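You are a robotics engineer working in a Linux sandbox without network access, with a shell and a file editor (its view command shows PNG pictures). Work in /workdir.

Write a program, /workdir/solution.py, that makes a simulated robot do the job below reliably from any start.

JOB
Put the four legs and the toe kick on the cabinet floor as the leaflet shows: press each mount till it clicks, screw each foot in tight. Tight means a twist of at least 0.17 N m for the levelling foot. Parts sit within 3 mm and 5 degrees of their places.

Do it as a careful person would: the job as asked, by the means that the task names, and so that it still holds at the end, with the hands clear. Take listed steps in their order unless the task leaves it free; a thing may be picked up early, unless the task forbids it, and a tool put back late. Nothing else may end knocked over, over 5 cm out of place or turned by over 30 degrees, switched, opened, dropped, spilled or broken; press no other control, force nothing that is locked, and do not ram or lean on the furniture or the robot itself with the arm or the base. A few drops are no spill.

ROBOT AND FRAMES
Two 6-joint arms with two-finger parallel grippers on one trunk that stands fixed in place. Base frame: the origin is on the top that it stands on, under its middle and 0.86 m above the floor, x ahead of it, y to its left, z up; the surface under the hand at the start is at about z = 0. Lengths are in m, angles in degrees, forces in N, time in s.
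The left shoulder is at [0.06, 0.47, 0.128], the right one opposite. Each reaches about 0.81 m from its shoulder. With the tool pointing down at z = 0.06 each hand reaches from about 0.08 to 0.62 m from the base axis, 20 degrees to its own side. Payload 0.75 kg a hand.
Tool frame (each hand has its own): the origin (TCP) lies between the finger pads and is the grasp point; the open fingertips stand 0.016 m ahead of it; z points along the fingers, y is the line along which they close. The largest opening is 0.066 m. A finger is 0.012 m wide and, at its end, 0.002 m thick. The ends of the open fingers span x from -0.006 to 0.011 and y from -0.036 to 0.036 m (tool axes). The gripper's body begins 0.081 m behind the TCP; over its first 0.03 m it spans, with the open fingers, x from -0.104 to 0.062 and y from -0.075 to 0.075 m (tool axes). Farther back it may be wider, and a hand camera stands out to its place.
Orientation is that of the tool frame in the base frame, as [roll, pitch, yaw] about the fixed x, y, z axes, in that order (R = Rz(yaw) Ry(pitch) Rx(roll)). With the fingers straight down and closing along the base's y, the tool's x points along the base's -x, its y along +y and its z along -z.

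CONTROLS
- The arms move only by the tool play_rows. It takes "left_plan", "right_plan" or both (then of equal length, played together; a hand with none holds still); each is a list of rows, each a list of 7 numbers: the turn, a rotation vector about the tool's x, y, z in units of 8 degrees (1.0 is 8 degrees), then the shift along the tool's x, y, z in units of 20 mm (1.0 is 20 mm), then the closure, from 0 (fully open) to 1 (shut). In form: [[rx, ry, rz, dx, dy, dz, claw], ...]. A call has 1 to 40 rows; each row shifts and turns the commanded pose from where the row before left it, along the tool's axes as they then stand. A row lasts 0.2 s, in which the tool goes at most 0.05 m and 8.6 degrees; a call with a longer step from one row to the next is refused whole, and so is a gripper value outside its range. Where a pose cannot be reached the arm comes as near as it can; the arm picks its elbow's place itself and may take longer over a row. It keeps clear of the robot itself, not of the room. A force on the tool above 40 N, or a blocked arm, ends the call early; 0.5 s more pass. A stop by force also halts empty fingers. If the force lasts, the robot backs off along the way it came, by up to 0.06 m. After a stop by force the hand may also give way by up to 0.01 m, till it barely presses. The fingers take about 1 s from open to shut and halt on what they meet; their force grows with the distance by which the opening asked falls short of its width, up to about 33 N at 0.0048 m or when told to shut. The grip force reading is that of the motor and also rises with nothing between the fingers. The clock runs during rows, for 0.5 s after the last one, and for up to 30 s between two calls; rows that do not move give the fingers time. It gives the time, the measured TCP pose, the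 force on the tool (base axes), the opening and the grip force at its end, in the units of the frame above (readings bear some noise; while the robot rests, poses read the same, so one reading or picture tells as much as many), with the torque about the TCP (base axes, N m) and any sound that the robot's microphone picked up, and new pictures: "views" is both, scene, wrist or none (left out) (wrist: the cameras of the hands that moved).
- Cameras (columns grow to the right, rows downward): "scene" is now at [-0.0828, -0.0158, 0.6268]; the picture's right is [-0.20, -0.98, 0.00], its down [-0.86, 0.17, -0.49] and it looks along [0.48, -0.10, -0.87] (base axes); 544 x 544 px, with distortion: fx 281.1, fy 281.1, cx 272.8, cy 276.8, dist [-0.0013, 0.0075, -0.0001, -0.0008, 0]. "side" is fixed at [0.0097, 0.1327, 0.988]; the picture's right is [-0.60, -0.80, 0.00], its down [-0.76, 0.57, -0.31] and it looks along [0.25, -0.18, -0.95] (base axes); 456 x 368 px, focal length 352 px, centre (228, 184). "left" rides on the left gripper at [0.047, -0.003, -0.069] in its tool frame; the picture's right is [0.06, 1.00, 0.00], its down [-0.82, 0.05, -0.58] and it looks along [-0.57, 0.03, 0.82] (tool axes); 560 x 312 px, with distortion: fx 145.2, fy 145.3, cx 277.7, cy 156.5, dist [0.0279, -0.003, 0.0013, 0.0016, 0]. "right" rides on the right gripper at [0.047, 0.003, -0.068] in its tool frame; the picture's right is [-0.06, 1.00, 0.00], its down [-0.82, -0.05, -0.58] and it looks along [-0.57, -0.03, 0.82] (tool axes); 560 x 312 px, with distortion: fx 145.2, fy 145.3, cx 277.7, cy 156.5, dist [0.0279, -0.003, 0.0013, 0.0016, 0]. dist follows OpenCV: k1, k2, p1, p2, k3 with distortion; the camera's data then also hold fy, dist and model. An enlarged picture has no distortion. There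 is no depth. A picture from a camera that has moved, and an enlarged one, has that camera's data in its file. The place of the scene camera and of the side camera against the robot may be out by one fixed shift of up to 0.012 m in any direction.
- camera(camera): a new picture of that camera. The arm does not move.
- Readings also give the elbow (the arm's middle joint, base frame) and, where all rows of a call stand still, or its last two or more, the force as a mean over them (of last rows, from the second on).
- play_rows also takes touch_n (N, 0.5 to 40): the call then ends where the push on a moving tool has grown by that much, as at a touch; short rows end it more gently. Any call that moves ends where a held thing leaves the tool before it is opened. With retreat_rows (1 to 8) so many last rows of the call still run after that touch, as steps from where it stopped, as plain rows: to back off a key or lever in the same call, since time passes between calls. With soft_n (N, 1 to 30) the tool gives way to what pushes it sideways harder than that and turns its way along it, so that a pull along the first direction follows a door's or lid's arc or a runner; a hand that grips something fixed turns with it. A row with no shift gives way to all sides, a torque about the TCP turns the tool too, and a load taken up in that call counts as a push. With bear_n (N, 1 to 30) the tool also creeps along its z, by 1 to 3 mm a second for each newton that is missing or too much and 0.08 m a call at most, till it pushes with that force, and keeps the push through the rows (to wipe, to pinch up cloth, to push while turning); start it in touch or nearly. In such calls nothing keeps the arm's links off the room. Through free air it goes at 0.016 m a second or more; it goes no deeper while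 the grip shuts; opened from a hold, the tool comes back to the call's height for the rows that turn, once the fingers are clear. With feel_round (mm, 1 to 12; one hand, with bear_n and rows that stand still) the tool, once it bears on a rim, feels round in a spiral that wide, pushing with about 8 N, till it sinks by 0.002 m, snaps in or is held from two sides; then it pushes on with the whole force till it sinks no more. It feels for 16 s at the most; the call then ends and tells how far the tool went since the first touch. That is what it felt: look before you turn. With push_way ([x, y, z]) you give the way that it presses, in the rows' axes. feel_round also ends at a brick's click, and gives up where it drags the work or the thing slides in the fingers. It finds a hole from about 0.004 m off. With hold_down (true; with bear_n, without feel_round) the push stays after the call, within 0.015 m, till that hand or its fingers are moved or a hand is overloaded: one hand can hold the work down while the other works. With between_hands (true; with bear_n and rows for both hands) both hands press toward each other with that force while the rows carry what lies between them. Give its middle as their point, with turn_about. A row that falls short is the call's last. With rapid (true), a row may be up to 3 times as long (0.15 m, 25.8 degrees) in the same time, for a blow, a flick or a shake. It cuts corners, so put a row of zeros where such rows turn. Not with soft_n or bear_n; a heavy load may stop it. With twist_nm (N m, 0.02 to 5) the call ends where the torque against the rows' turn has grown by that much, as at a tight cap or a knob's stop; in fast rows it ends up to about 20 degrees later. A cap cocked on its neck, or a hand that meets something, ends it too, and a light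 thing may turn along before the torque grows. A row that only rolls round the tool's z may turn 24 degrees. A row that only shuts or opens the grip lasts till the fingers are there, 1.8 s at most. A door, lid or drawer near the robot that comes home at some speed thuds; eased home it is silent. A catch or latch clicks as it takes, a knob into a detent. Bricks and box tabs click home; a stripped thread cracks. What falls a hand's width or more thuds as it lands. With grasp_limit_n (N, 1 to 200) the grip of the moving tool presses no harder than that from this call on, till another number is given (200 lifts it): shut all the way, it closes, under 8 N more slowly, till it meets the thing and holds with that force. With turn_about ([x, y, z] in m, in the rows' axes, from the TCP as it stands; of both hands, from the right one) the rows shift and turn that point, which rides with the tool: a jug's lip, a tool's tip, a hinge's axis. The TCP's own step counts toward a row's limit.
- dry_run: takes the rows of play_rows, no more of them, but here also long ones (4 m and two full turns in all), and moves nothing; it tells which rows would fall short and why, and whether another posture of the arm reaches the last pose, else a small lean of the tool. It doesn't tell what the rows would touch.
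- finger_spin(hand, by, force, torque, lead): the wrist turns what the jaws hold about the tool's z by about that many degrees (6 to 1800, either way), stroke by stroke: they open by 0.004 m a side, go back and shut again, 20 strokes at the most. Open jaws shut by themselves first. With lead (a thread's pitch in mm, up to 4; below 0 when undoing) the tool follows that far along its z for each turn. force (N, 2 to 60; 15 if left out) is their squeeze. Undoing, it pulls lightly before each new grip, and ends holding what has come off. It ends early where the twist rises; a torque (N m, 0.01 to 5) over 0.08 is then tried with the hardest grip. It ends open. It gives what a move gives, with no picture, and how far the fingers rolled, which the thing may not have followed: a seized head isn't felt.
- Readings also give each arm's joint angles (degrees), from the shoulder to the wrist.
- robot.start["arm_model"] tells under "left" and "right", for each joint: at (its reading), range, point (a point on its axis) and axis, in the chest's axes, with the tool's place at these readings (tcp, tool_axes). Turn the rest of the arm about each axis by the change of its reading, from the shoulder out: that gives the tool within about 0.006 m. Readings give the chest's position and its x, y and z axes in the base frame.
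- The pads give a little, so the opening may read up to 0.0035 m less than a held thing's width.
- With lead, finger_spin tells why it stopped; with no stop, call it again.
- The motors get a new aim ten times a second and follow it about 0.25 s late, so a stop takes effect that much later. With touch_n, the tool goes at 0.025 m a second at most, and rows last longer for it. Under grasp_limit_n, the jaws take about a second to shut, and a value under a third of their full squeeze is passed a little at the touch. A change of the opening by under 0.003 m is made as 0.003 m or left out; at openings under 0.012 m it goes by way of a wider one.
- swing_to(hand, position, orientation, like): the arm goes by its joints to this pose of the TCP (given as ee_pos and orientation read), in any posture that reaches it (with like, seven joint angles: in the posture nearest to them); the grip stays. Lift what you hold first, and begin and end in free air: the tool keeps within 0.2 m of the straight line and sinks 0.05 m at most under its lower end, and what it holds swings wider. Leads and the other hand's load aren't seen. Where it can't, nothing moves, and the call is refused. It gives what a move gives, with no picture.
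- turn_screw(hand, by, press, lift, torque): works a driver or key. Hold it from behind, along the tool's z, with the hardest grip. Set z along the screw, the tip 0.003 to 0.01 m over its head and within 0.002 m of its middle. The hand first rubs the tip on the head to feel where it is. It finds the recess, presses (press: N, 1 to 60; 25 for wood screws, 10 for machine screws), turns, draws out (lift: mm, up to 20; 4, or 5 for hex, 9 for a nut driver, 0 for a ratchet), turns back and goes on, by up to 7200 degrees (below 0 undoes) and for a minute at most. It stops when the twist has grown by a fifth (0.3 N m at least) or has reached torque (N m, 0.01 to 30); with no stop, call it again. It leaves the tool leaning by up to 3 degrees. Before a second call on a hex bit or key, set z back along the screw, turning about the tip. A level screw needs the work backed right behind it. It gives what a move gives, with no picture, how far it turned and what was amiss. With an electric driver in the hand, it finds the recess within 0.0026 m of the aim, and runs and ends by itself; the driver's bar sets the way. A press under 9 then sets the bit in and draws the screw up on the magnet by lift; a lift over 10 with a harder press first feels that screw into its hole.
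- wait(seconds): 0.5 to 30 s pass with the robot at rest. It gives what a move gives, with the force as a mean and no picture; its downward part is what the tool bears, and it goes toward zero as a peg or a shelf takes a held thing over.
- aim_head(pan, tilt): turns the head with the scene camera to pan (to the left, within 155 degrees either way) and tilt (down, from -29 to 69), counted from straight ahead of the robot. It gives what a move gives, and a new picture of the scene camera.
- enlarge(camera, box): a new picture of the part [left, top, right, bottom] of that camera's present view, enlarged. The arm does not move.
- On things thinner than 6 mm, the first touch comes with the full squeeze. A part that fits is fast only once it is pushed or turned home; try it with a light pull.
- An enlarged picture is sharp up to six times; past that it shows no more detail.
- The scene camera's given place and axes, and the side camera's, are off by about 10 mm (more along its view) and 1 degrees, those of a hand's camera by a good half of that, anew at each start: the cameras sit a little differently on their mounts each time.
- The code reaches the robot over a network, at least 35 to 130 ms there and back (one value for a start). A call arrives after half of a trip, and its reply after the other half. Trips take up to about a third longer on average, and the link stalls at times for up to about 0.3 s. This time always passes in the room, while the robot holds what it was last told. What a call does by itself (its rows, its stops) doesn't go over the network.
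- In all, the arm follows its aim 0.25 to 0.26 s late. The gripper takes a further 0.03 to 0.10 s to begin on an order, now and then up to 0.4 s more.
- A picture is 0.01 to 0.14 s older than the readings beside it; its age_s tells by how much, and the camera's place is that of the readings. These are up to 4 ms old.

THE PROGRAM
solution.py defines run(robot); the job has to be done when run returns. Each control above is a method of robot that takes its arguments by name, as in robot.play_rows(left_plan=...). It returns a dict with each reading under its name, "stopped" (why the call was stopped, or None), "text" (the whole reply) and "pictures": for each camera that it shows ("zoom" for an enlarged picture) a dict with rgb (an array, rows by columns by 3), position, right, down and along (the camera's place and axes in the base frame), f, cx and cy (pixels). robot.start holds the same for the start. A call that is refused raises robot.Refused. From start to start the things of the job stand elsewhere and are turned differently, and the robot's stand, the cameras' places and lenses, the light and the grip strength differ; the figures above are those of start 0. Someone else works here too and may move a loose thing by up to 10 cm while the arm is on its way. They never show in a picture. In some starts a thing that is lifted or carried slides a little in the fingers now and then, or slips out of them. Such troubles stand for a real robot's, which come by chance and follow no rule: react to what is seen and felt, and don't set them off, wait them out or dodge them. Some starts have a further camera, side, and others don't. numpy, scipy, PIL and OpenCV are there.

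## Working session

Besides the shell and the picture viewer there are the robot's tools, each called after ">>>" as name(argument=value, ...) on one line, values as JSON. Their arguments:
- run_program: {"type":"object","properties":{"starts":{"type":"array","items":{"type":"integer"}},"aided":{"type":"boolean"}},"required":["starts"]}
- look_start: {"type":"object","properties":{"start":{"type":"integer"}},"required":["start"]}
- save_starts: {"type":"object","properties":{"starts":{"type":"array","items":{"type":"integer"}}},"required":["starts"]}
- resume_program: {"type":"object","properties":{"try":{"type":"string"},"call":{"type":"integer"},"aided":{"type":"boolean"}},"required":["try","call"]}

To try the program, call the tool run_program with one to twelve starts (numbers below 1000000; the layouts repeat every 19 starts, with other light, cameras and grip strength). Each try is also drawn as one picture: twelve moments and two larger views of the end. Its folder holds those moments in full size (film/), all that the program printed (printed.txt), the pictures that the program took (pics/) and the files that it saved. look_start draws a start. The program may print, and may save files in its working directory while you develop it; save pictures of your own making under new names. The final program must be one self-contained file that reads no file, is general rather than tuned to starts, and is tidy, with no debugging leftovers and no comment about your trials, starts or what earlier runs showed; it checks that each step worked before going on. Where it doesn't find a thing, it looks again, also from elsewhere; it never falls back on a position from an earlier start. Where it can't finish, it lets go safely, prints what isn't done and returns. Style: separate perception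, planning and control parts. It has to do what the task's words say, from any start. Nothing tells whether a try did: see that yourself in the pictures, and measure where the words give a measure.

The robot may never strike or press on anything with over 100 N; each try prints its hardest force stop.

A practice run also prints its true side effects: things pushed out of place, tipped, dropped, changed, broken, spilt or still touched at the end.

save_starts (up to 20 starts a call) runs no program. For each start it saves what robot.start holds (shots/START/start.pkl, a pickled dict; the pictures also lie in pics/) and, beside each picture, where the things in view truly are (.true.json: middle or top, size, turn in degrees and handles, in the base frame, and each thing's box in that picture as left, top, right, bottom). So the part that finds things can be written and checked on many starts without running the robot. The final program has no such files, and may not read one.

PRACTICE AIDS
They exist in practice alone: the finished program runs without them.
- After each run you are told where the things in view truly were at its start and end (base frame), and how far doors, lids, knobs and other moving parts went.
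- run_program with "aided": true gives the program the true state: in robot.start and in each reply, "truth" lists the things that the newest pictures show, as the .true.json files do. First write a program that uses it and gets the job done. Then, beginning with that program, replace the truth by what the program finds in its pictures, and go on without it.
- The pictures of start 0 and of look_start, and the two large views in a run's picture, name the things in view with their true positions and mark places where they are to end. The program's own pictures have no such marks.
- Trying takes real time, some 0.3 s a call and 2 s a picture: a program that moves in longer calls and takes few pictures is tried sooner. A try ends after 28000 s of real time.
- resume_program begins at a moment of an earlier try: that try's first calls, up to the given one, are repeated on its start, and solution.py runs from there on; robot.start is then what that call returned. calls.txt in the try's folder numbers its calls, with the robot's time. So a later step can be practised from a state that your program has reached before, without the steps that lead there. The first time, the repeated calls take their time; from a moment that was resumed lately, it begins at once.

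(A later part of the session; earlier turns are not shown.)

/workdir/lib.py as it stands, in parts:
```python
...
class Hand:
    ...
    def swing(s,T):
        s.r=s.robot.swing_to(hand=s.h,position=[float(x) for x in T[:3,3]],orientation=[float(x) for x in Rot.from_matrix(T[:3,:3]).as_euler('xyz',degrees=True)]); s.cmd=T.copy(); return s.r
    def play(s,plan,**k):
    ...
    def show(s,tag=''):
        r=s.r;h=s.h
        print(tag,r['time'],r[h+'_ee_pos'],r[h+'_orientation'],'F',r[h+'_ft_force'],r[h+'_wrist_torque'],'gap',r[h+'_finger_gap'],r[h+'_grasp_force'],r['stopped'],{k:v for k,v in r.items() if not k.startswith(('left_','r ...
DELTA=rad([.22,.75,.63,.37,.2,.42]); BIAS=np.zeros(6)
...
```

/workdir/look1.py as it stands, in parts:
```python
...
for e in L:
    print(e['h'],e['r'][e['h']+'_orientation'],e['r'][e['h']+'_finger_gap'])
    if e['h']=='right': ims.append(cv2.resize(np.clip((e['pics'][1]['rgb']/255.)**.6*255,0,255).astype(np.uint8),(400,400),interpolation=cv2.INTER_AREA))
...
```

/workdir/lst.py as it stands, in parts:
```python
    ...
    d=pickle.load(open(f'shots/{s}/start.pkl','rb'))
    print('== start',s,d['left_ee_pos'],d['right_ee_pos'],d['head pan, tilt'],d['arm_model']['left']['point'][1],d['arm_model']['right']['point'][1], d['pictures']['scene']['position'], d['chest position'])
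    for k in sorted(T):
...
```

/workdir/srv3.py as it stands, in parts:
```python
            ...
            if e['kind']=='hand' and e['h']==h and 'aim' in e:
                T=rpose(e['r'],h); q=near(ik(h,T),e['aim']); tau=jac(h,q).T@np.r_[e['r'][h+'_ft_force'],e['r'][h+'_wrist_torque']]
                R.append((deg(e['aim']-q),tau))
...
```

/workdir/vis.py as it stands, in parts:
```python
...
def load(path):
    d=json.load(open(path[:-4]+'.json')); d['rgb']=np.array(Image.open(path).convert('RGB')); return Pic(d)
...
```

```bash
mkdir -p /workdir/src && cd /workdir && cat > src/10_geometry.py <<'E'
"""Fits four legs and the toe kick to the cabinet floor, as the leaflet shows."""
import cv2
import numpy as np
from scipy.optimize import least_squares
from scipy.spatial.transform import Rotation

# ----------------------------------------------------------------------------
# Geometry
# ----------------------------------------------------------------------------

rad, deg, norm = np.radians, np.degrees, np.linalg.norm
UP = np.array([0.0, 0.0, 1.0])


def rot(vector):
    return Rotation.from_rotvec(vector).as_matrix()


def rotvec(matrix):
    return Rotation.from_matrix(matrix[:3, :3]).as_rotvec()


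def rot_y(angle):
    c, s = np.cos(angle), np.sin(angle)
    return np.array([[c, 0, s], [0, 1, 0], [-s, 0, c]])


def rot_z(angle):
    c, s = np.cos(angle), np.sin(angle)
    return np.array([[c, -s, 0], [s, c, 0], [0, 0, 1]])


def frame(rotation=None, place=(0, 0, 0)):
    pose = np.eye(4)
    pose[:3, 3] = place
    if rotation is not None:
        pose[:3, :3] = rotation
    return pose


def inverse(pose):
    return frame(pose[:3, :3].T, -pose[:3, :3].T @ pose[:3, 3])


def apply(pose, points):
    return np.asarray(points) @ pose[:3, :3].T + pose[:3, 3]


def unit(vector):
    return vector / (norm(vector, axis=-1, keepdims=True) + 1e-12)


def shifted(pose, offset):
    return frame(pose[:3, :3], pose[:3, 3] + offset)


def twisted(pose, twist):
    """The pose shifted by twist[:3] and turned about its own origin by twist[3:]."""
    return frame(rot(twist[3:]) @ pose[:3, :3], pose[:3, 3] + twist[:3])


def difference(pose, other):
    """The twist that takes other to pose."""
    return np.r_[pose[:3, 3] - other[:3, 3], rotvec(pose[:3, :3] @ other[:3, :3].T)]


def aligning(axis, target):
    """The smallest rotation that takes one direction into another."""
    normal = np.cross(axis, target)
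    if norm(normal) < 1e-9:
        normal = np.cross(axis, [1.0, 0.3, 0.0]) * 1e-9
    return rot(normal / norm(normal) * np.arctan2(norm(np.cross(axis, target)), axis @ target))


def angle_between(a, b):
    return deg(np.arccos(np.clip(unit(a) @ unit(b), -1, 1)))


def tilt_of(pose):
    return angle_between(pose[:3, 2], UP)


def yaw_of(pose):
    return np.arctan2(pose[1, 0], pose[0, 0])


def circle(radius, z, count, centre=(0, 0), start=0.0, end=2 * np.pi):
    """Points and tangents of a level circle or arc."""
    a = start + (np.arange(count) + 0.5) * (end - start) / count
    points = np.c_[centre[0] + radius * np.cos(a), centre[1] + radius * np.sin(a), np.full(count, z)]
    return points, np.c_[-np.sin(a), np.cos(a), np.zeros(count)]


def segment(a, b, count):
    """Points and tangents of a straight line."""
    a, b = np.array(a, float), np.array(b, float)
    share = (np.arange(count) + 0.5) / count
    return a + share[:, None] * (b - a), np.tile(unit(b - a), (count, 1))


E
cat > src/30_kinematics.py <<'E'
# ----------------------------------------------------------------------------
# Kinematics
# ----------------------------------------------------------------------------

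SIDES = {'left': -1, 'right': 1}
ELBOW_OFFSET, UPPER_ARM, FOREARM, HAND = 0.05955, 0.3, 0.3, 0.1997
JOINT_LOW = rad([-170, -100, 16, -170, -100, -171])
JOINT_HIGH = rad([170, 68, 170, 170, 123, 171])


class Kinematics:
    """One arm, as its motors read it and, once calibrated, as it truly stands."""

    def __init__(self, side):
        self.shoulder = np.array([0.06, -0.47 * SIDES[side], 0.128])
        self.offsets = np.zeros(6)
        self.shift = np.zeros(3)
        self.camera = None

    def links(self, joints):
        """Places of elbow and wrist, and the pose of the tool, as the motors read them."""
        upper = rot_z(joints[0]) @ rot_y(joints[1])
        fore = upper @ rot_y(joints[2])
        hand = fore @ rot_z(joints[3]) @ rot_y(joints[4]) @ rot_z(joints[5])
        elbow = self.shoulder + upper @ [ELBOW_OFFSET, 0, UPPER_ARM]
        wrist = elbow + FOREARM * fore[:, 2]
        return elbow, wrist, frame(hand, wrist + HAND * hand[:, 2])

    def read_pose(self, joints):
        return self.links(joints)[2]

    def read_joints(self, pose):
        wrist = pose[:3, 3] - HAND * pose[:3, 2] - self.shoulder
        upper, bend = np.hypot(ELBOW_OFFSET, UPPER_ARM), np.arctan2(ELBOW_OFFSET, UPPER_ARM)
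        cosine = (wrist @ wrist - upper ** 2 - FOREARM ** 2) / (2 * upper * FOREARM)
        if abs(cosine) > 1:
            return None
        elbow = np.arccos(cosine)
        waist = np.arctan2(wrist[1], wrist[0])
        shoulder = (np.arctan2(np.hypot(wrist[0], wrist[1]), wrist[2]) - bend
                    - np.arctan2(FOREARM * np.sin(elbow), upper + FOREARM * cosine))
        rest = (rot_z(waist) @ rot_y(shoulder + elbow + bend)).T @ pose[:3, :3]
        return np.array([waist, shoulder, elbow + bend, np.arctan2(rest[1, 2], rest[0, 2]),
                         np.arccos(np.clip(rest[2, 2], -1, 1)), np.arctan2(rest[2, 1], -rest[2, 0])])

    def pose(self, joints):
        return shifted(self.read_pose(joints + self.offsets), self.shift)

    def joints(self, pose):
        """Joint readings that bring the tool truly to the pose, or None."""
        joints = self.read_joints(shifted(pose, -self.shift))
        if joints is None:
            return None
        joints = joints - self.offsets
        return joints if (joints > JOINT_LOW).all() and (joints < JOINT_HIGH).all() else None

    def calibrate(self, sightings):
        """Fits joint offsets and camera mount to pairs of joints and true camera poses.

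        Returns each sighting's miss in metres."""
        nominal = self.camera
        spread = np.r_[[0.02] * 3, [0.05] * 3, [0.008] * 3, [0.012] * 3, 0.012, 0.012, 0.002]

        def misses(x):
            mount = twisted(nominal, x[6:12])
            return np.array([difference(shifted(self.read_pose(q + x[:6]), x[12:]) @ mount, seen)
                             for q, seen in sightings]) * [1, 1, 1, 0.2, 0.2, 0.2]

        best = least_squares(lambda x: np.r_[misses(x).ravel() / 0.0004, x / spread],
                             np.zeros(15), loss='soft_l1', x_scale=spread).x
        miss = norm(misses(best), axis=1)
        self.offsets, self.shift, self.camera = best[:6], best[12:], twisted(nominal, best[6:12])
        return miss


E
cat > src/40_edges.py <<'E'
# ----------------------------------------------------------------------------
# Perception: pictures and fitting shapes to their edges
# ----------------------------------------------------------------------------

def camera_pose(data):
    u, _, v = np.linalg.svd(np.column_stack([data['right'], data['down'], data['along']]))
    return frame(u @ v, data['position'])


class Picture:
    """A picture without distortion and the pose that it was taken from."""

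    def __init__(self, data, pose=None):
        self.rgb = np.asarray(data['rgb'])
        self.smooth = cv2.GaussianBlur(self.rgb.astype(np.float32), (0, 0), 0.9)
        self.size = np.array(self.rgb.shape[1::-1])
        self.focal = data['f']
        self.centre = np.array([data['cx'], data['cy']]) - 0.5
        self.pose = camera_pose(data) if pose is None else pose

    @property
    def eye(self):
        return self.pose[:3, 3]

    def local(self, points):
        return (points - self.eye) @ self.pose[:3, :3]

    def project(self, points):
        local = self.local(points)
        return self.centre + self.focal * local[..., :2] / np.maximum(local[..., 2:], 1e-3)

    def holds(self, pixels, margin=3):
        return ((pixels > margin) & (pixels < self.size - 1 - margin)).all(-1)

    def rays(self, pixels):
        flat = (np.asarray(pixels, float) - self.centre) / self.focal
        return np.concatenate([flat, np.ones(flat.shape[:-1] + (1,))], -1) @ self.pose[:3, :3].T

    def on_level(self, pixels, z):
        rays = self.rays(pixels)
        return self.eye + rays * (z - self.eye[2]) / rays[..., 2:]

    def colours(self, pixels):
        grid = pixels.reshape(len(pixels), -1, 2).astype(np.float32)
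        found = cv2.remap(self.smooth, grid, None, cv2.INTER_LINEAR, borderMode=cv2.BORDER_REPLICATE)
        return found.reshape(pixels.shape[:-1] + (3,))

    def edges_near(self, points, tangents, signs, reach):
        """Finds the edge next to each point, within reach pixels.

        A sign of 1 asks for an edge that is darker to the left of the tangent."""
        pixels = self.project(points)
        along = unit(self.project(points + 1e-4 * tangents) - pixels)
        across = np.c_[-along[:, 1], along[:, 0]]
        steps = np.arange(-reach - 2, reach + 3)
        grid = (pixels[:, None, None] + steps[None, :, None, None] * across[:, None, None]
                + np.array([-1.5, 0, 1.5])[None, None, :, None] * along[:, None, None])
        profile = np.sqrt(self.colours(grid).mean(2) + 8)
        slope = (profile[:, 2:] - profile[:, :-2]) / 2
        strength = np.where(slope.sum(2) * signs[:, None] < 0, 0, norm(slope, axis=2))
        before, here, after = strength[:, :-2], strength[:, 1:-1], strength[:, 2:]
        offsets = steps[2:-2] + 0.5 * (before - after) / np.minimum(before - 2 * here + after, -1e-6)
        merit = np.where((here >= before) & (here > after),
                         np.sqrt(here) * np.exp(-0.5 * (offsets / (0.8 * reach + 0.5)) ** 2), 0)
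        pick = np.arange(len(points)), merit.argmax(1)
        found = merit[pick] > 0
        return pixels + across * np.where(found, offsets[pick], 0)[:, None], across, here[pick] * found


FREE = np.array([0.03, 0.03, 0.03, 0.5, 0.5, 0.5])


def fit_pose(shape, pose, pictures, reaches, spread=FREE, occluders=()):
    """Moves a shape until its edges lie on those in the pictures.

    The edges are sought within each of the reaches (m) in turn. Returns the pose,
    the share of its visible edges that were matched, and their number."""
    prior, share, count = pose, 0.0, 0
    for reach in reaches:
        matches, sought = [], 0
        for picture in pictures:
            points, tangents, signs = shape.edges(apply(inverse(pose), picture.eye))
            world = apply(pose, points)
            seen = picture.holds(picture.project(world)) & (picture.local(world)[:, 2] > 0.02)
            for body in occluders:
                seen[seen] = ~body.hides(world[seen], picture.eye)
            if seen.sum() < 3:
                continue
            scale = picture.focal / np.median(picture.local(world[seen])[:, 2])
            pixels, across, strength = picture.edges_near(
                world[seen], tangents[seen] @ pose[:3, :3].T, signs[seen], int(np.clip(reach * scale, 2, 60)))
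            weight = np.clip((strength - 0.04) / 0.12, 0, 1)
            matches.append((picture, points[seen], pixels, across, weight, max(0.25 * reach * scale, 0.35)))
            sought += seen.sum()
        if not matches:
            return prior, 0.0, 0
        for _ in range(4):
            normal = np.diag(1 / spread ** 2)
            pull = -normal @ difference(pose, prior)
            count = 0
            for picture, points, pixels, across, weight, sigma in matches:
                world = apply(pose, points)
                local = picture.local(world)
                miss = ((picture.project(world) - pixels) * across).sum(1) / sigma
                gradient = np.c_[across, -(across * local[:, :2]).sum(1) / local[:, 2]]
                gradient = gradient @ picture.pose[:3, :3].T * picture.focal / (local[:, 2:] * sigma)
                jacobian = np.c_[gradient, np.cross(world - pose[:3, 3], gradient)]
                trust = 0.25 * weight / (1 + (miss / 1.5) ** 2) ** 2
                normal = normal + jacobian.T @ (jacobian * trust[:, None])
                pull = pull - jacobian.T @ (trust * miss)
                count += ((abs(miss) < 2.5) & (weight > 0.3)).sum()
            pose = twisted(pose, np.linalg.solve(normal, pull))
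        share = count / sought
    return pose, share, count


E
cat > src/20_shapes.py <<'E'
# ----------------------------------------------------------------------------
# Shapes of the things
# ----------------------------------------------------------------------------

MAT_Z, PANEL_Z = 0.014, 0.032


class Ring:
    """A cylinder about the z axis, hollow where bore is not zero."""

    def __init__(self, radius, low, high, bore=0.0, centre=(0, 0)):
        self.radius, self.low, self.high, self.bore = radius, low, high, bore
        self.centre = np.array(centre, float)

    def distance(self, points):
        radial = norm(points[..., :2] - self.centre, axis=-1)
        side = np.maximum(radial - self.radius, self.bore - radial if self.bore else -1)
        end = np.maximum(points[..., 2] - self.high, self.low - points[..., 2])
        return np.hypot(np.maximum(side, 0), np.maximum(end, 0)) + np.minimum(np.maximum(side, end), 0)

    def hides(self, points, eye, skin=0.0002):
        way, flat = eye - points, points[:, :2] - self.centre
        rise = np.where(abs(way[:, 2]) < 1e-9, 1e-9, way[:, 2])
        ends = (np.array([[self.low + skin], [self.high - skin]]) - points[:, 2]) / rise
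        first, last = np.maximum(ends.min(0), 0), np.minimum(ends.max(0), 1)
        nearest = -(flat * way[:, :2]).sum(1) / ((way[:, :2] ** 2).sum(1) + 1e-12)
        radial = [norm(flat + t[:, None] * way[:, :2], axis=1)
                  for t in (np.clip(nearest, first, last), first, last)]
        return ((first < last) & (radial[0] < self.radius - skin)
                & (np.maximum(radial[1], radial[2]) > self.bore + skin))


class Block:
    """A convex solid: the points p with normals @ p <= limits."""

    def __init__(self, normals, limits):
        size = norm(np.array(normals, float), axis=1)
        self.normals, self.limits = np.array(normals) / size[:, None], np.array(limits) / size

    @classmethod
    def box(cls, low, high):
        return cls(np.r_[np.eye(3), -np.eye(3)], np.r_[high, -np.array(low)])

    def distance(self, points):
        return (points @ self.normals.T - self.limits).max(-1)

    def hides(self, points, eye, skin=0.0002):
        rate = (eye - points) @ self.normals.T
        rate = np.where(abs(rate) < 1e-9, 1e-9, rate)
        crossing = (self.limits - skin - points @ self.normals.T) / rate
        return np.where(rate < 0, crossing, 0).max(1).clip(0) < np.where(rate > 0, crossing, 1).min(1).clip(None, 1)


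class Shape:
    """A solid made of pieces, with lines that show as edges in a picture."""

    def __init__(self, name, pieces, lines=()):
        self.name, self.pieces, self.lines = name, pieces, list(lines)

    def distance(self, points):
        return np.min([piece.distance(points) for piece in self.pieces], 0)

    def hides(self, points, eye):
        return np.any([piece.hides(points, eye) for piece in self.pieces], 0)

    def contours(self, eye):
        """Further lines that depend on where the eye is."""
        return []

    def edges(self, eye):
        lines = self.lines + self.contours(eye)
        points, tangents = (np.concatenate([line[k] for line in lines]) for k in (0, 1))
        signs = np.concatenate([np.full(len(line[0]), line[2] if len(line) > 2 else 0) for line in lines])
        seen = ~self.hides(points, eye)
        return points[seen], tangents[seen], signs[seen]


class Body:
    """A shape at a pose."""

    def __init__(self, shape, pose):
        self.shape, self.pose = shape, pose

    @property
    def place(self):
        return self.pose[:3, 3]

    @property
    def axis(self):
        return self.pose[:3, 2]

    def distance(self, points):
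        return self.shape.distance(apply(inverse(self.pose), points))

    def hides(self, points, eye):
        back = inverse(self.pose)
        return self.shape.hides(apply(back, points), apply(back, eye))


class Panel(Shape):
    """The cabinet floor: origin in the middle of its top, y toward the blue stripe."""

    HALF = np.array([0.14, 0.12])
    STRIPE = (0.094, 0.110)
    HOLES = np.array([[0.1, 0.045, 0], [-0.1, 0.045, 0], [0.1, -0.08, 0], [-0.1, -0.08, 0]])

    def __init__(self):
        lines = [(*segment([0.135, self.STRIPE[1], 0], [-0.135, self.STRIPE[1], 0], 30), 1),
                 (*segment([-0.135, self.STRIPE[0], 0], [0.135, self.STRIPE[0], 0], 30), 1)]
        lines += [(*circle(0.008, 0, 20, hole), 1) for hole in self.HOLES]
        super().__init__('panel', [Block.box([*-self.HALF, -0.018], [*self.HALF, 0])], lines)

    def contours(self, eye):
        """The outline of the top; a long side that faces the eye is as white as the top."""
        corners = np.c_[self.HALF * [[1, 1], [-1, 1], [-1, -1], [1, -1]], np.zeros(4)]
        return [(*segment(a, b, 40), -1) for k, (a, b) in enumerate(zip(corners, np.roll(corners, -1, 0)))
                if k % 2 or (eye - a) @ np.cross(b - a, UP) < 0]


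class Turned(Shape):
    """A round part, with its origin in its middle and z up as it is to be fitted."""

    def __init__(self, name, pieces, rims):
        super().__init__(name, pieces, [circle(r, z, int(12 + 1600 * r)) for r, z in rims])
        self.half = max(piece.high for piece in pieces)

    def contours(self, eye):
        lines, facing, away = [], np.arctan2(eye[1], eye[0]), norm(eye[:2])
        for piece in self.pieces:
            if away > 1.05 * piece.radius:
                for turn in (-1, 1):
                    a = facing + turn * np.arccos(piece.radius / away)
                    x, y = piece.radius * np.cos(a), piece.radius * np.sin(a)
                    count = int(2 + 500 * (piece.high - piece.low))
                    lines.append(segment([x, y, piece.low + 0.001], [x, y, piece.high - 0.001], count))
        return lines


PANEL = Panel()
MOUNT = Turned('mount', [Ring(0.0075, -0.0195, -0.0075), Ring(0.028, -0.0075, -0.0015),
                         Ring(0.02025, -0.0015, 0.0195, 0.016)],
               [(0.0075, -0.0195), (0.028, -0.0075), (0.028, -0.0015), (0.02025, 0.0195), (0.016, 0.0195)])
TUBE = Turned('tube', [Ring(0.015, -0.04, 0.04, 0.0097)],
              [(0.015, -0.04), (0.015, 0.04), (0.0097, 0.04), (0.0097, -0.04)])
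FOOT = Turned('foot', [Ring(0.009, -0.016, 0.004), Ring(0.026, 0.004, 0.016)],
              [(0.009, -0.016), (0.026, 0.004), (0.026, 0.016), (0.021, 0.016)])


E
cat > src/70_arm.py <<'E'
# ----------------------------------------------------------------------------
# Control: moving an arm
# ----------------------------------------------------------------------------

DEAD_BAND = rad([0.20, 0.62, 0.55, 0.25, 0.12, 0.32])


class Arm:
    """Moves one arm along joint paths and makes up for the friction in its joints."""

    def __init__(self, robot, side):
        self.robot, self.side = robot, side
        self.model = Kinematics(side)
        self.claw = 0.0
        self.heading = np.zeros(6)
        self.take(robot.start)
        self.aim = self.joints.copy()
        self.model.camera = inverse(self.read_pose) @ camera_pose(robot.start['pictures'][side])

    def take(self, reply):
        self.reply = reply
        turn = Rotation.from_euler('xyz', self.reading('orientation'), degrees=True)
        self.read_pose = frame(turn.as_matrix(), self.reading('ee_pos'))
        sign = SIDES[self.side]
        coarse = rad(self.reading('joint angles'))[[0, 1, 3, 4, 5, 6]] * [sign, 1, 1, sign, 1, sign]
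        fine = self.model.read_joints(self.read_pose)
        self.joints = fine if fine is not None and abs(fine - coarse).max() < rad(0.6) else coarse
        return reply

    def reading(self, name):
        return self.reply[f'{self.side}_{name}']

    @property
    def pose(self):
        return self.model.pose(self.joints)

    @property
    def gap(self):
        return self.reading('finger_gap')

    def play(self, rows, **options):
        return self.take(self.robot.play_rows(**{f'{self.side}_plan': rows}, **options))

    def rows(self, aims):
        """Rows that lead the command through the given joint aims."""
        rows, last = [], self.model.read_pose(self.aim)
        for aim in aims:
            pose = self.model.read_pose(aim)
            turn, shift = rotvec(last[:3, :3].T @ pose[:3, :3]), pose[:3, 3] - last[:3, 3]
            count = int(max(1, np.ceil(norm(shift) / 0.048), np.ceil(deg(norm(turn)) / 8.4)))
            for k in range(count):
                local = (last[:3, :3] @ rot(turn * k / count)).T @ shift
                rows.append([float(x) for x in (*deg(turn) / 8 / count, *local / 0.02 / count, self.claw)])
            last = pose
        return rows

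    def command(self, aims, **options):
        """Plays joint aims; tells whether they were played to the end."""
        rows = self.rows(aims)
        for first in range(0, len(rows), 40):
            reply = self.play(rows[first:first + 40], **options)
            if reply['stopped'] or any('out of reach' in key for key in reply):
                self.forget_aim()
                return False
        self.aim = aims[-1].copy()
        return True

    def forget_aim(self):
        self.aim, self.heading = self.joints.copy(), np.zeros(6)

    def follow(self, path, **options):
        """Follows a joint path, each joint's aim leading by its dead band."""
        aims, turned_at = [], self.joints.copy()
        for joints in path:
            travel = joints - turned_at
            moved = (abs(travel) > rad(0.12)) | (travel * self.heading > 0)
            self.heading = np.where(moved, np.sign(travel), self.heading)
            turned_at = np.where(moved, joints, turned_at)
            aims.append(joints + DEAD_BAND * self.heading)
        return self.command(aims + aims[-1:], **options)

    def sweep(self, goal, speed=0.035):
        """Goes to a posture in a straight line of the joints, easing in and out."""
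        start = self.joints
        way = norm(self.model.read_pose(goal)[:3, 3] - self.read_pose[:3, 3])
        count = int(np.ceil(1.5 * max(way / speed, deg(abs(goal - start).max()) / 8, 0.5)))
        share = np.arange(1, count + 1) / count
        arrived = self.follow([start + (goal - start) * s * s * (3 - 2 * s) for s in share])
        if arrived and way > 0.05:
            self.aim = self.joints + DEAD_BAND * self.heading
        return arrived

    def line(self, goal, speed=0.01, **options):
        """Goes straight to a pose, speed metres a row."""
        start = self.pose
        twist = difference(goal, start)
        count = int(np.ceil(max(norm(twist[:3]) / speed, deg(norm(twist[3:])) / 5, 1)))
        path = [self.model.joints(twisted(start, twist * (k + 1) / count)) for k in range(count)]
        if any(joints is None for joints in path):
            return False
        return self.follow(path, **options)

    def settle(self, goal, tolerance=0.0006, tries=6):
        """Nudges the joints until the tool is at the pose; returns the miss."""
        for _ in range(tries):
            miss = difference(goal, self.pose)
            if norm(miss[:3]) < tolerance and deg(norm(miss[3:])) < 1.0:
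                break
            wanted = goal if deg(norm(miss[3:])) > 0.8 else None
            error = self.model.joints(goal) - self.joints if wanted is not None else self.shift_error(miss[:3])
            heading = np.where(abs(error) > rad(0.03), np.sign(error), 0)
            slack = abs(heading - self.heading) * heading * DEAD_BAND * 0.6
            self.heading = np.where(heading != 0, heading, self.heading)
            aim = self.aim + slack + error * abs(heading)
            if not self.command([aim, aim]):
                break
        return norm(goal[:3, 3] - self.pose[:3, 3])

    def shift_error(self, shift):
        """The turns of the three big joints that shift the tool."""
        here = self.pose[:3, 3]
        jacobian = np.column_stack([(self.model.pose(self.joints + 1e-4 * step)[:3, 3] - here) / 1e-4
                                    for step in np.eye(6)[:3]])
        return np.r_[np.linalg.solve(jacobian.T @ jacobian + 1e-4 * np.eye(3), jacobian.T @ shift), 0, 0, 0]

    def grip(self, claw, **options):
        self.claw = float(claw)
        return self.play([[0, 0, 0, 0, 0, 0, self.claw]], **options)

    def picture(self, box):
        data = self.robot.enlarge(camera=self.side, box=[int(x) for x in box])['pictures']['zoom']
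        return Picture(data, self.pose @ self.model.camera)


E
cat > build.py <<'E'
import glob,sys
src=''.join(open(f).read() for f in sorted(glob.glob('/workdir/src/*.py'))).rstrip()+'\n'
open('/workdir/core.py','w').write(src)
if len(sys.argv)>1: open('/workdir/solution.py','w').write(src)
E
cat > dev.py <<'E'
from core import *
import pickle,os
from PIL import Image
np.set_printoptions(suppress=True,precision=2,linewidth=200)
def down(p,yaw=0,pitch=0,roll=0): return frame(rot_z(rad(yaw))@rot_y(np.pi)@rot_y(rad(pitch))@rot([rad(roll),0,0]),p)
def calposes(m,side,c):
    sh=m.shoulder[:2]; az=np.arctan2(*(c[:2]-sh)[::-1]); out=[]
    for spin,pitch,roll,z in [(0,0,0,.21),(80,0,0,.17),(70,22,-18,.17),(0,32,0,.16),(-70,22,18,.17),(-85,0,0,.17),(-20,-18,0,.19)]:
        R=rot_z(az)@rot_y(-rad(pitch))@rot([rad(roll),0,0])@rot_y(np.pi)@rot_z(rad(spin*SIDES[side]))
        look=R@[-.2,0,1]; p=np.r_[c[:2],.032]-look/-look[2]*(z+.069-.032)-R@[.047,0,-.069]
        p[0]=np.clip(p[0],.15,.40); p[2]=z
        for k in range(40):
            q=m.read_joints(frame(R,p))
            if q is not None and q[2]>rad(35): break
            p[:2]+=(sh-p[:2])/norm(sh-p[:2])*.01
        out.append(q)
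    return out
def park(a): return a.model.read_joints(down([0.24,-0.42*SIDES[a.side],0.28],16*SIDES[a.side]))
def overlay(pic,bodies,occ=(),scale=2,gamma=.7):
    im=cv2.resize((255*(pic.rgb/255.)**gamma).astype(np.uint8),None,fx=scale,fy=scale,interpolation=cv2.INTER_CUBIC)
    for k,b in enumerate(bodies):
        P=apply(b.pose,b.shape.edges(apply(inverse(b.pose),pic.eye))[0]); ok=pic.local(P)[:,2]>.01
        for o in occ: ok&=~o.hides(P,pic.eye)
        for u,v in pic.project(P[ok]):
            if abs(u)<5000 and abs(v)<5000: cv2.circle(im,(int(round((u+.5)*scale-.5)),int(round((v+.5)*scale-.5))),1,((255,0,0),(0,255,0),(0,255,255),(255,255,0))[k%4],-1)
    return im
def tile(ims,cols,out='/workdir/view/a.png'):
    h=max(i.shape[0] for i in ims); w=max(i.shape[1] for i in ims); W=np.zeros((h*((len(ims)+cols-1)//cols),w*cols,3),np.uint8)
    for k,i in enumerate(ims): W[k//cols*h:k//cols*h+i.shape[0],k%cols*w:k%cols*w+i.shape[1]]=i
    Image.fromarray(W).save(out)
def show(a,tag=''):
    r=a.reply;h=a.side; T=a.pose
    print(tag,'t',r['time'],'p',T[:3,3]*1000,'z',deg(T[:2,2]),'F',r[h+'_ft_force'],r[h+'_wrist_torque'],'gap',r[h+'_finger_gap'],r[h+'_grasp_force'],r['stopped'],{k:v for k,v in r.items() if not k.startswith(('left_','right_','chest','head')) and k not in('text','time','stopped','pictures','truth','arm_model') and 'joints allow' not in k} or '')
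def dev_calibrate(a,Tp):
    S=[]; corr=np.eye(4)
    for q in calposes(a.model,a.side,Tp[:3,3]):
        a.sweep(q); pics=[a.picture(b) for b in ([0,0,560,312],[130,0,430,167])]; nom=pics[0].pose; best=None
        for k in range(5):
            c=corr@frame(rot(np.random.randn(3)*.04*(k>0)))
            for p in pics: p.pose=nom@c
            T,sh,n=fit_pose(PANEL,Tp,pics,(.02,.012,.006,.003,.001,.0005),np.r_[[.05]*3,[.1]*3])
            if best is None or n>best[0]: best=(n,sh,Tp@inverse(T)@pics[0].pose)
            if sh>.6: break
        if best[0]>150: S.append((a.joints,best[2])); corr=inverse(nom)@best[2]
    print(a.side,'cal',a.model.calibrate(S)*1000,deg(a.model.offsets),a.model.shift*1000,a.model.camera[:3,3]*1000)
def truth(r,name): return [t for t in r['truth'] if name in t['name']]
def save_state(arms,name,**k): pickle.dump(dict(arms={h:{x:getattr(a,x) for x in('model','claw','heading','aim')} for h,a in arms.items()},**k),open('/workdir/st_%s.pkl'%name,'wb'))
def load_state(robot,name):
    D=pickle.load(open('/workdir/st_%s.pkl'%name,'rb')); arms={}
    for h,d in D['arms'].items():
        a=Arm.__new__(Arm); a.robot=robot; a.side=h; a.__dict__.update(d); a.take(robot.start); arms[h]=a
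    return arms,D
E
python build.py && cp solution.py survey.py && cat > solution.py <<'E'
import sys; sys.path.insert(0,'/workdir')
from dev import *
def run(robot):
    A={h:Arm(robot,h) for h in SIDES}
    for a in A.values(): a.sweep(park(a))
    r=robot.aim_head(pan=0,tilt=58); t=truth(r,'panel')[0]; Tp=frame(rot_z(rad(t['yaw'])),t['centre'][:2]+[.032])
    for a in A.values():
        dev_calibrate(a,Tp); a.sweep(calposes(a.model,a.side,Tp[:3,3])[0]); a.sweep(park(a))
    save_state(A,'cal'+os.getcwd().split('start')[-1],Tp=Tp,truth=r['truth'])
E
```

```text
(no output)
```

>>> run_program(starts=[11], aided=true)

```text
start 11: the program ran to its end; ended at 74 s after 49 calls; force stops 0; side effects: none; picture: runs/009_start11/film.png
truly, at the start (base frame, m): cabinet floor panel middle [0.291, 0.06, 0.023], turned -90.0 degrees; leg tube middle [0.297, 0.234, 0.054], turned -9.0 degrees; leg tube middle [0.364, -0.138, 0.054], turned -1.0 degrees; leg tube middle [0.342, 0.32, 0.054], turned -77.0 degrees; leg tube middle [0.402, -0.204, 0.054], turned -52.0 degrees; toe kick middle [0.462, 0.06, 0.054], turned -90.0 degrees; leg mount middle [0.171, 0.257, 0.034], turned -13.0 degrees; levelling foot middle [0.419, 0.257, 0.032], turned -90.0 degrees; leg mount middle [0.203, -0.137, 0.035], turned -90.0 degrees; levelling foot middle [0.419, -0.137, 0.032], turned -90.0 degrees; leg mount middle [0.257, 0.318, 0.035], turned -90.0 degrees; levelling foot middle [0.473, 0.318, 0.032], turned -90.0 degrees; leg mount middle [0.191, -0.257, 0.024], turned -153.0 degrees; levelling foot middle [0.473, -0.198, 0.032], turned -90.0 degrees; plinth legs kit board middle [0.335, 0.06, 0.018], turned -90.0 degrees; plinth legs leaflet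 middle [0.621, 0.054, 0.133], turned -90.0 degrees
truly, at the end (base frame, m): cabinet floor panel middle [0.291, 0.06, 0.023], turned -90.0 degrees; leg tube middle [0.297, 0.234, 0.054], turned -9.0 degrees; leg tube middle [0.364, -0.138, 0.054], turned -1.0 degrees; leg tube middle [0.342, 0.32, 0.054], turned -77.0 degrees; leg tube middle [0.402, -0.204, 0.054], turned -52.0 degrees; toe kick middle [0.462, 0.06, 0.054], turned -90.0 degrees; leg mount middle [0.171, 0.257, 0.034], turned -13.0 degrees; levelling foot middle [0.419, 0.257, 0.032], turned -90.0 degrees; leg mount middle [0.203, -0.137, 0.035], turned -90.0 degrees; levelling foot middle [0.419, -0.137, 0.032], turned -90.0 degrees; leg mount middle [0.257, 0.318, 0.035], turned -90.0 degrees; levelling foot middle [0.473, 0.318, 0.032], turned -90.0 degrees; leg mount middle [0.191, -0.257, 0.024], turned -153.0 degrees; levelling foot middle [0.473, -0.198, 0.032], turned -90.0 degrees; bored cabinet door middle [0.325, 0.65, 0.01], turned -90.0 degrees; cup hinge middle [0.57, 0.435, 0.022], turned -94.0 degrees
left cal [0.23 0.81 0.93 0.49 0.83 0.97 0.58] [-0.11 -0.16 -0.   -0.43 -1.28  0.73] [-2.81  1.3   0.33] [ 49.43  -4.56 -75.55]
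right cal [0.9  1.08 0.48 0.33 0.33 0.37 0.4 ] [ 0.22 -0.1   0.27 -0.84 -0.3   2.91] [ 0.19  1.02 -0.32] [ 53.93   1.43 -80.6 ]
```

```bash
cd /workdir
cat >> dev.py <<'E'
class Rec:
    def __init__(s): s.L=[]
    def __call__(s,a,tag,boxes=([0,0,560,312],[190,90,370,190])):
        pics=[a.picture(b) for b in boxes]
        for p in pics: p.smooth=None
        s.L.append(dict(tag=tag,side=a.side,pose=a.pose,gap=a.gap,pics=pics,truth=a.reply.get('truth'))); pickle.dump(s.L,open('rec.pkl','wb'))
def loadrec(d):
    L=pickle.load(open('/workdir/runs/%s/rec.pkl'%d,'rb'))
    for e in L:
        for p in e['pics']: p.smooth=cv2.GaussianBlur(p.rgb.astype(np.float32),(0,0),.9)
    return L
def goto(a,T):
    a.sweep(a.model.joints(T)); m=a.settle(T); return m
E
cat > solution.py <<'E'
import sys; sys.path.insert(0,'/workdir')
from dev import *
def run(robot):
    A,D=load_state(robot,'cal11'); a=A['right']; Tp=D['Tp']; rec=Rec()
    G=down([.203,-.137,.053],60)
    print(goto(a,shifted(G,[0,0,.09]))); a.line(shifted(G,[0,0,.035])); show(a,'hover'); print(a.settle(shifted(G,[0,0,.035]))); rec(a,'hover')
    a.line(G,.006); show(a,'down'); print(a.settle(G,.001)); rec(a,'down')
    a.grip(1); show(a,'grip'); rec(a,'grip')
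    a.line(shifted(G,[0,0,.09])); show(a,'up'); rec(a,'up')
    H=apply(Tp,PANEL.HOLES[2]); G=down(H+[0,0,.0195+.0185],45)
    print(H,goto(a,shifted(G,[0,0,.09]))); a.line(shifted(G,[0,0,.015])); print(a.settle(shifted(G,[0,0,.015]))); show(a,'over'); rec(a,'over')
    a.line(shifted(G,[0,0,.003]),.003); show(a,'near');print(a.settle(shifted(G,[0,0,.003]))); rec(a,'near')
    save_state(A,'m1',Tp=Tp,G=G)
    a.play([[0,0,0,0,0,0,1]]*10,bear_n=15); show(a,'bear15'); print(a.reply['text'][:600]); rec(a,'bear')
    a.play([[0,0,0,0,0,0,1]]*10,bear_n=30); show(a,'bear30'); rec(a,'bear30')
E
```

```text
(no output)
```

>>> resume_program(try="009_start11", call=49, aided=true)

```text
start 11: the program ran to its end; ended at 122 s after 48 calls; force stops 0; side effects: plinth socket2 is still touched; picture: runs/010_start11/film.png
truly, at the start (base frame, m): cabinet floor panel middle [0.291, 0.06, 0.023], turned -90.0 degrees; leg tube middle [0.297, 0.234, 0.054], turned -9.0 degrees; leg tube middle [0.364, -0.138, 0.054], turned -1.0 degrees; leg tube middle [0.342, 0.32, 0.054], turned -77.0 degrees; leg tube middle [0.402, -0.204, 0.054], turned -52.0 degrees; toe kick middle [0.462, 0.06, 0.054], turned -90.0 degrees; leg mount middle [0.171, 0.257, 0.034], turned -13.0 degrees; levelling foot middle [0.419, 0.257, 0.032], turned -90.0 degrees; leg mount middle [0.203, -0.137, 0.035], turned -90.0 degrees; levelling foot middle [0.419, -0.137, 0.032], turned -90.0 degrees; leg mount middle [0.257, 0.318, 0.035], turned -90.0 degrees; levelling foot middle [0.473, 0.318, 0.032], turned -90.0 degrees; leg mount middle [0.191, -0.257, 0.024], turned -153.0 degrees; levelling foot middle [0.473, -0.198, 0.032], turned -90.0 degrees; plinth legs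 kit board middle [0.335, 0.06, 0.018], turned -90.0 degrees; plinth legs leaflet middle [0.621, 0.054, 0.133], turned -90.0 degrees
truly, at the end (base frame, m): cabinet floor panel middle [0.291, 0.06, 0.022], turned -90.0 degrees; leg tube middle [0.297, 0.234, 0.054], turned -9.0 degrees; leg tube middle [0.364, -0.138, 0.053], turned -1.0 degrees; leg tube middle [0.342, 0.32, 0.054], turned -77.0 degrees; leg tube middle [0.402, -0.204, 0.053], turned -52.0 degrees; toe kick middle [0.462, 0.06, 0.053], turned -90.0 degrees; leg mount middle [0.171, 0.257, 0.033], turned -13.0 degrees; levelling foot middle [0.419, 0.257, 0.03], turned -90.0 degrees; leg mount middle [0.216, -0.027, 0.051], turned -106.0 degrees; levelling foot middle [0.419, -0.137, 0.03], turned -90.0 degrees; leg mount middle [0.257, 0.318, 0.033], turned -90.0 degrees; levelling foot middle [0.473, 0.318, 0.03], turned -90.0 degrees; leg mount middle [0.191, -0.257, 0.024], turned -153.0 degrees; levelling foot middle [0.473, -0.198, 0.03], turned -90.0 degrees; plinth legs kit board middle [0.335, 0.06, 0.018], turned -90.0 degrees; bored cabinet door middle [0.325, 0.65, 0.01], turned -90.0 degrees
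0.0003297691202549529
hover t 82.5 p [ 200.94 -137.71   87.67] z [-0.42 -0.26] F [1.2, 1.7, 3.6] [-0.09, -0.01, 0.02] gap 0.066 0.1 None 
0.0006584551031568928
down t 90.9 p [ 198.68 -137.13   52.85] z [-0.68 -0.46] F [-0.4, 0.9, 3.2] [-0.09, -0.02, -0.01] gap 0.066 0.1 None 
0.0007904408834334739
grip t 97.0 p [ 203.95 -137.28   53.19] z [ 0.43 -0.02] F [-0.6, -2.3, 0.2] [0.06, 0.0, -0.02] gap 0.0375 32.9 None 
up t 99.9 p [ 198.87 -137.24  143.27] z [-0.59 -0.06] F [-0.2, -0.1, -4.6] [0.05, -0.08, -0.06] gap 0.0375 32.2 None 
[ 0.21 -0.04  0.03] 0.0005582469746893298
0.00145217509375601
over t 111.7 p [211.83 -39.3   85.96] z [-0.23  0.37] F [2.1, 5.0, 1.0] [-0.05, 0.11, -0.02] gap 0.0375 33.1 None 
near t 113.8 p [209.29 -40.31  73.18] z [-0.16  0.31] F [0.9, 0.8, 2.9] [-0.06, 0.08, 0.06] gap 0.0375 32.6 None 
0.00045996980146787797
bear15 t 118.7 p [213.02 -32.98  68.92] z [0.74 2.06] F [-2.1, -2.1, 15.8] [-0.32, 0.06, 0.0] gap 0.0375 32.5 None 
time: 118.7
left_ee_pos: [0.2356, 0.4216, 0.2799]
left_orientation: [-179.1, 0.3, 163.7]
left_ft_force: [0.2, -0.2, 0.4]
left_mean force: [0.02, -0.28, 0.01]
left_wrist_torque: [-0.01, -0.03, 0.03]
left_finger_gap: 0.066
left_grasp_force: 0.1
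left_joint angles: [14.4, -32.5, 0.0, 109.7, 1.0, 102.7, -1.8]
left_elbow: [-0.0471, 0.498, 0.413]
right_ee_pos: [0.2121, -0.0334, 0.0698]
right_orientation: [178.5, 1.6, -132.8]
right_ft_force: [-2.1, -2.1, 15.8]
right_mean force: [-0.88, -1.26, 12.13]
right_wrist_torque: [-0.32, 0.06, 0.0]
right_finger_gap: 0.0375
right_grasp_force: 32.5
right_joint ang
bear30 t 121.6 p [215.74 -26.96  66.65] z [1.57 4.01] F [-1.4, -4.5, 32.3] [-0.54, 0.04, -0.03] gap 0.0377 33.1 None
```

```bash
cd /workdir && cat > v1.py <<'E'
from dev import *
L=loadrec('010_start11'); D=pickle.load(open('st_cal11.pkl','rb'))
ims=[]
for e in L:
    if e['tag'] in('hover','grip','near','bear'):
        for p in e['pics']: ims.append(overlay(p,[Body(PANEL,D['Tp'])],scale=1.4))
tile(ims,2)
E
python v1.py; cat runs/010_start11/calls.txt | tail -30 | cut -c1-150
```

```text
68 95.1 s enlarge
69 95.2 s enlarge
70 97.0 s play_rows
71 97.1 s enlarge
72 97.2 s enlarge
73 99.9 s play_rows
74 100.0 s enlarge
75 100.1 s enlarge
76 102.1 s play_rows
77 103.2 s play_rows
78 105.6 s play_rows
79 106.6 s play_rows
80 107.6 s play_rows
81 108.7 s play_rows
82 109.7 s play_rows
83 110.7 s play_rows
84 111.7 s play_rows
85 111.8 s enlarge
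86 112.0 s enlarge
87 113.8 s play_rows
88 114.8 s play_rows
89 115.9 s play_rows
90 116.0 s enlarge
91 116.1 s enlarge
92 118.7 s play_rows
93 118.9 s enlarge
94 119.0 s enlarge
95 121.6 s play_rows
96 121.7 s enlarge
97 121.9 s enlarge
```

View /workdir/view/a.png

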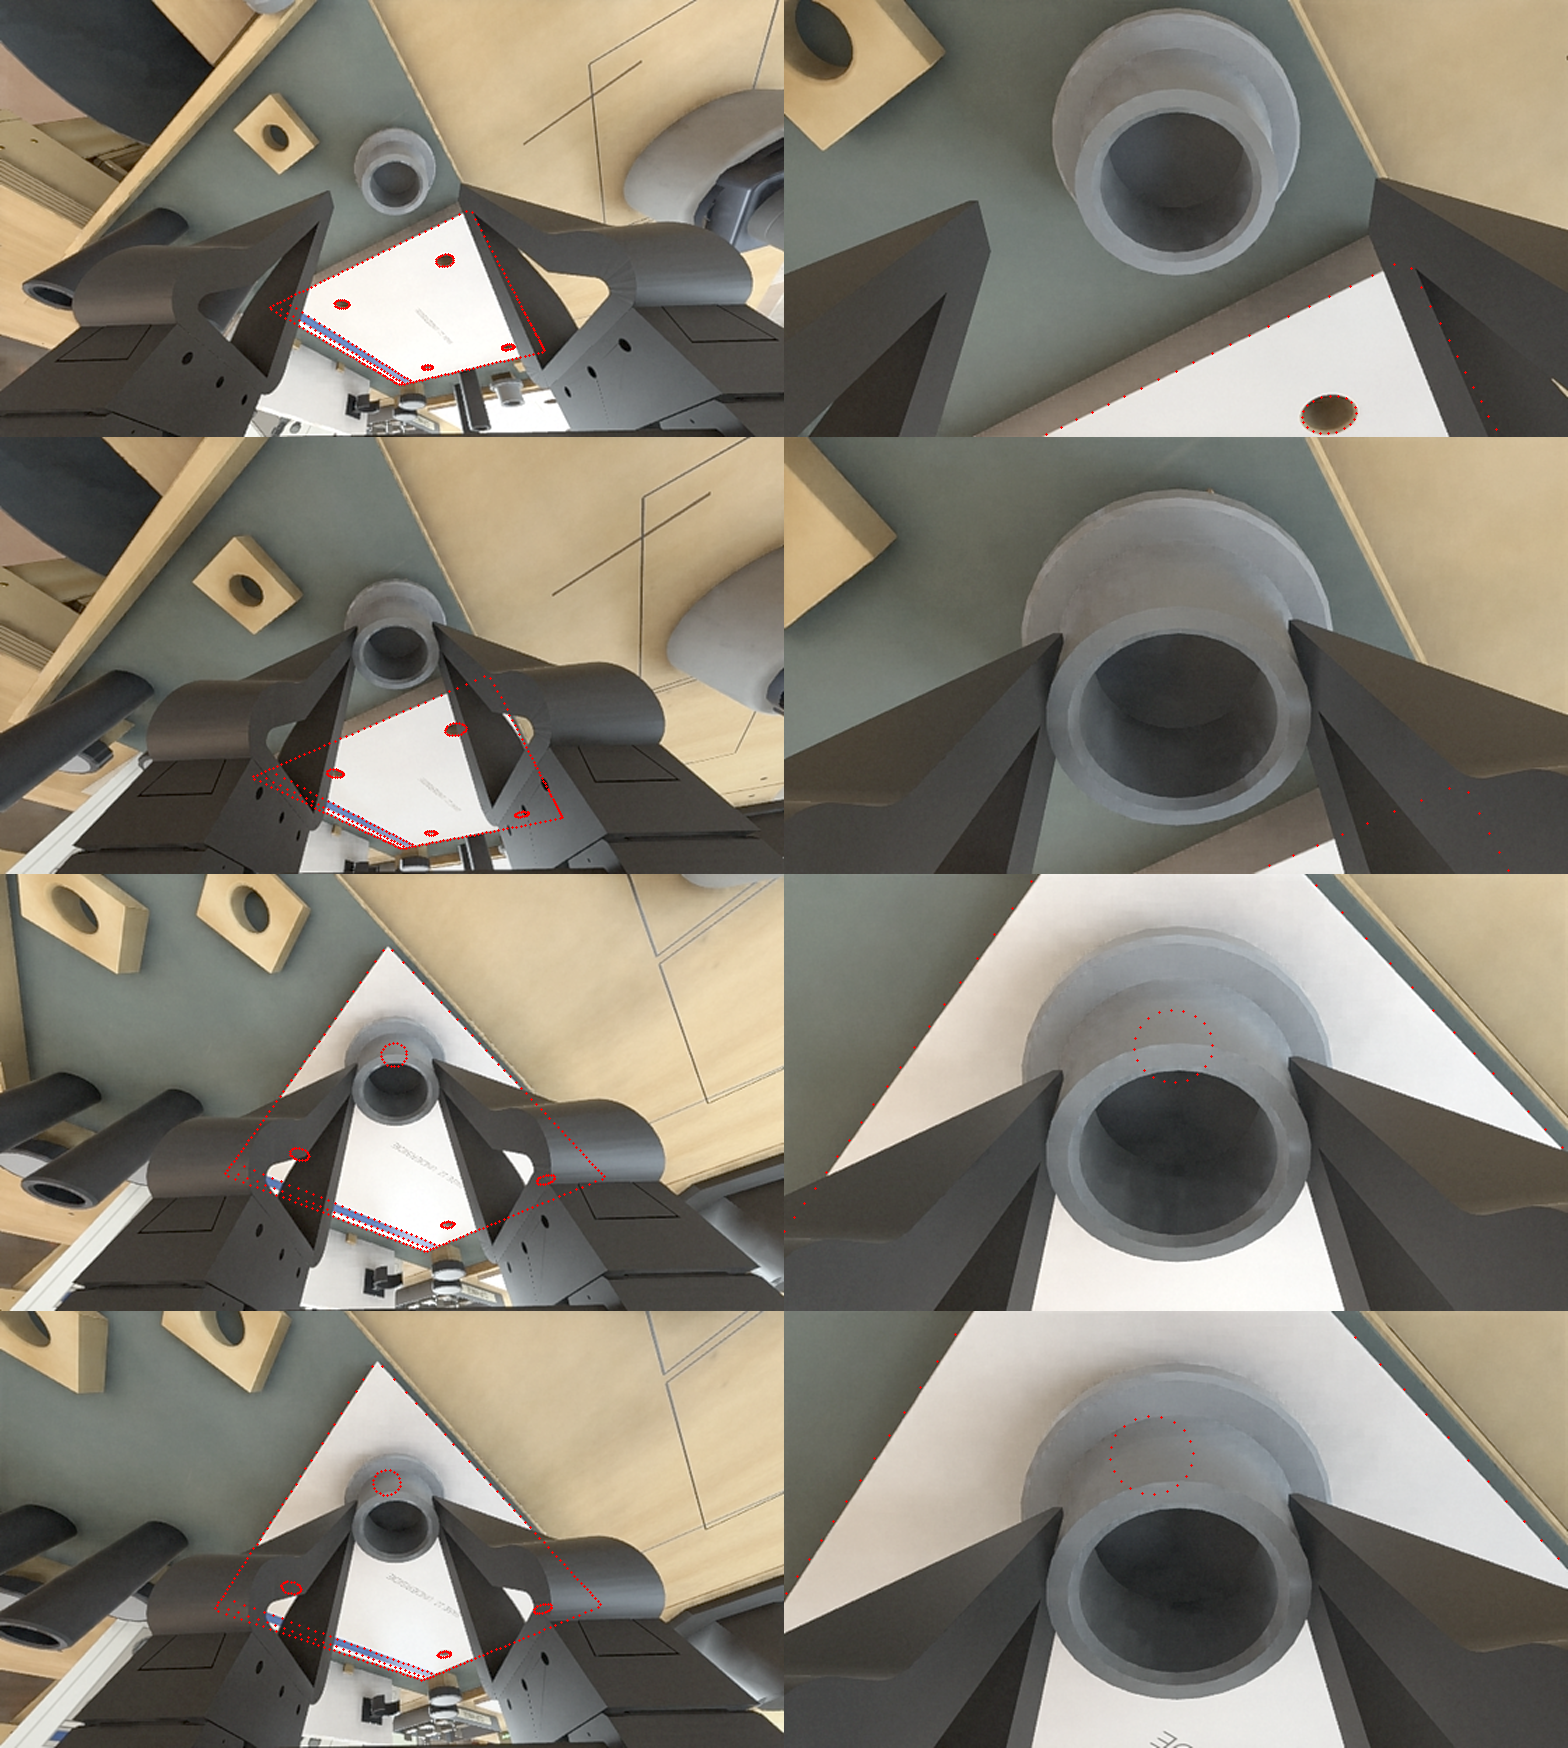

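```bash
cd /workdir && python - <<'E'
s=open('src/70_arm.py').read()
s=s.replace('''        aims, turned_at = [], self.joints.copy()
        for joints in path:''','''        aims, turned_at = [], self.joints.copy()
        lead = self.aim - self.joints - DEAD_BAND * self.heading
        for joints in path:''')
s=s.replace("aims.append(joints + DEAD_BAND * self.heading)","aims.append(joints + lead + DEAD_BAND * self.heading)")
s=s.replace('''        if arrived and way > 0.05:
            self.aim = self.joints + DEAD_BAND * self.heading
''','''        if arrived and way > 0.05:
            self.aim = self.joints + DEAD_BAND * self.heading
''')
s=s.replace('''    def shift_error(self, shift):
        """The turns of the three big joints that shift the tool."""
        here = self.pose[:3, 3]
        jacobian = np.column_stack([(self.model.pose(self.joints + 1e-4 * step)[:3, 3] - here) / 1e-4
                                    for step in np.eye(6)[:3]])
''','''    def jacobian(self):
        here = self.pose
        return np.column_stack([difference(self.model.pose(self.joints + 1e-4 * step), here) / 1e-4
                                for step in np.eye(6)])

    def push(self, force, steps=5, **options):
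        """Adds a force at the tool by moving each aim as far as its joint gives."""
        change = self.jacobian()[:3].T @ force / STIFFNESS
        aims = [self.aim + change * (k + 1) / steps for k in range(steps)]
        return self.command(aims + aims[-1:] * 2, **options)

    def shift_error(self, shift):
        """The turns of the three big joints that shift the tool."""
        jacobian = self.jacobian()[:3, :3]
''')
s=s.replace("DEAD_BAND = rad([0.20, 0.62, 0.55, 0.25, 0.12, 0.32])\n","DEAD_BAND = rad([0.20, 0.62, 0.55, 0.25, 0.12, 0.32])\nSTIFFNESS = np.array([43.0, 265.0, 227.0, 10.0, 37.0, 10.4])\n")
open('src/70_arm.py','w').write(s)
E
python build.py
cat > solution.py <<'E'
import sys; sys.path.insert(0,'/workdir')
from dev import *
def run(robot):
    A,D=load_state(robot,'m1'); a=A['right']; Tp=D['Tp']; G=D['G']; rec=Rec(); a.take(robot.wait(seconds=.5))
    print(G[:3,3]*1000)
    for z in (0,-.003,-.006,-.009,-.013):
        a.line(shifted(G,[0,0,z]),.002); show(a,'z%g'%z)
    rec(a,'in')
    for i in range(7):
        a.push(-5*UP,3); show(a,'F%d'%(5*i+5)); print('   ',a.reading('mean force'),deg(a.aim-a.joints))
    rec(a,'pressed')
    a.push(35*UP); show(a,'rel'); a.grip(0); show(a,'open'); rec(a,'open'); a.line(shifted(G,[0,0,.04])); show(a,'up'); rec(a,'up')
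    save_state(A,'m2',Tp=Tp)
E
```

```text
(no output)
```

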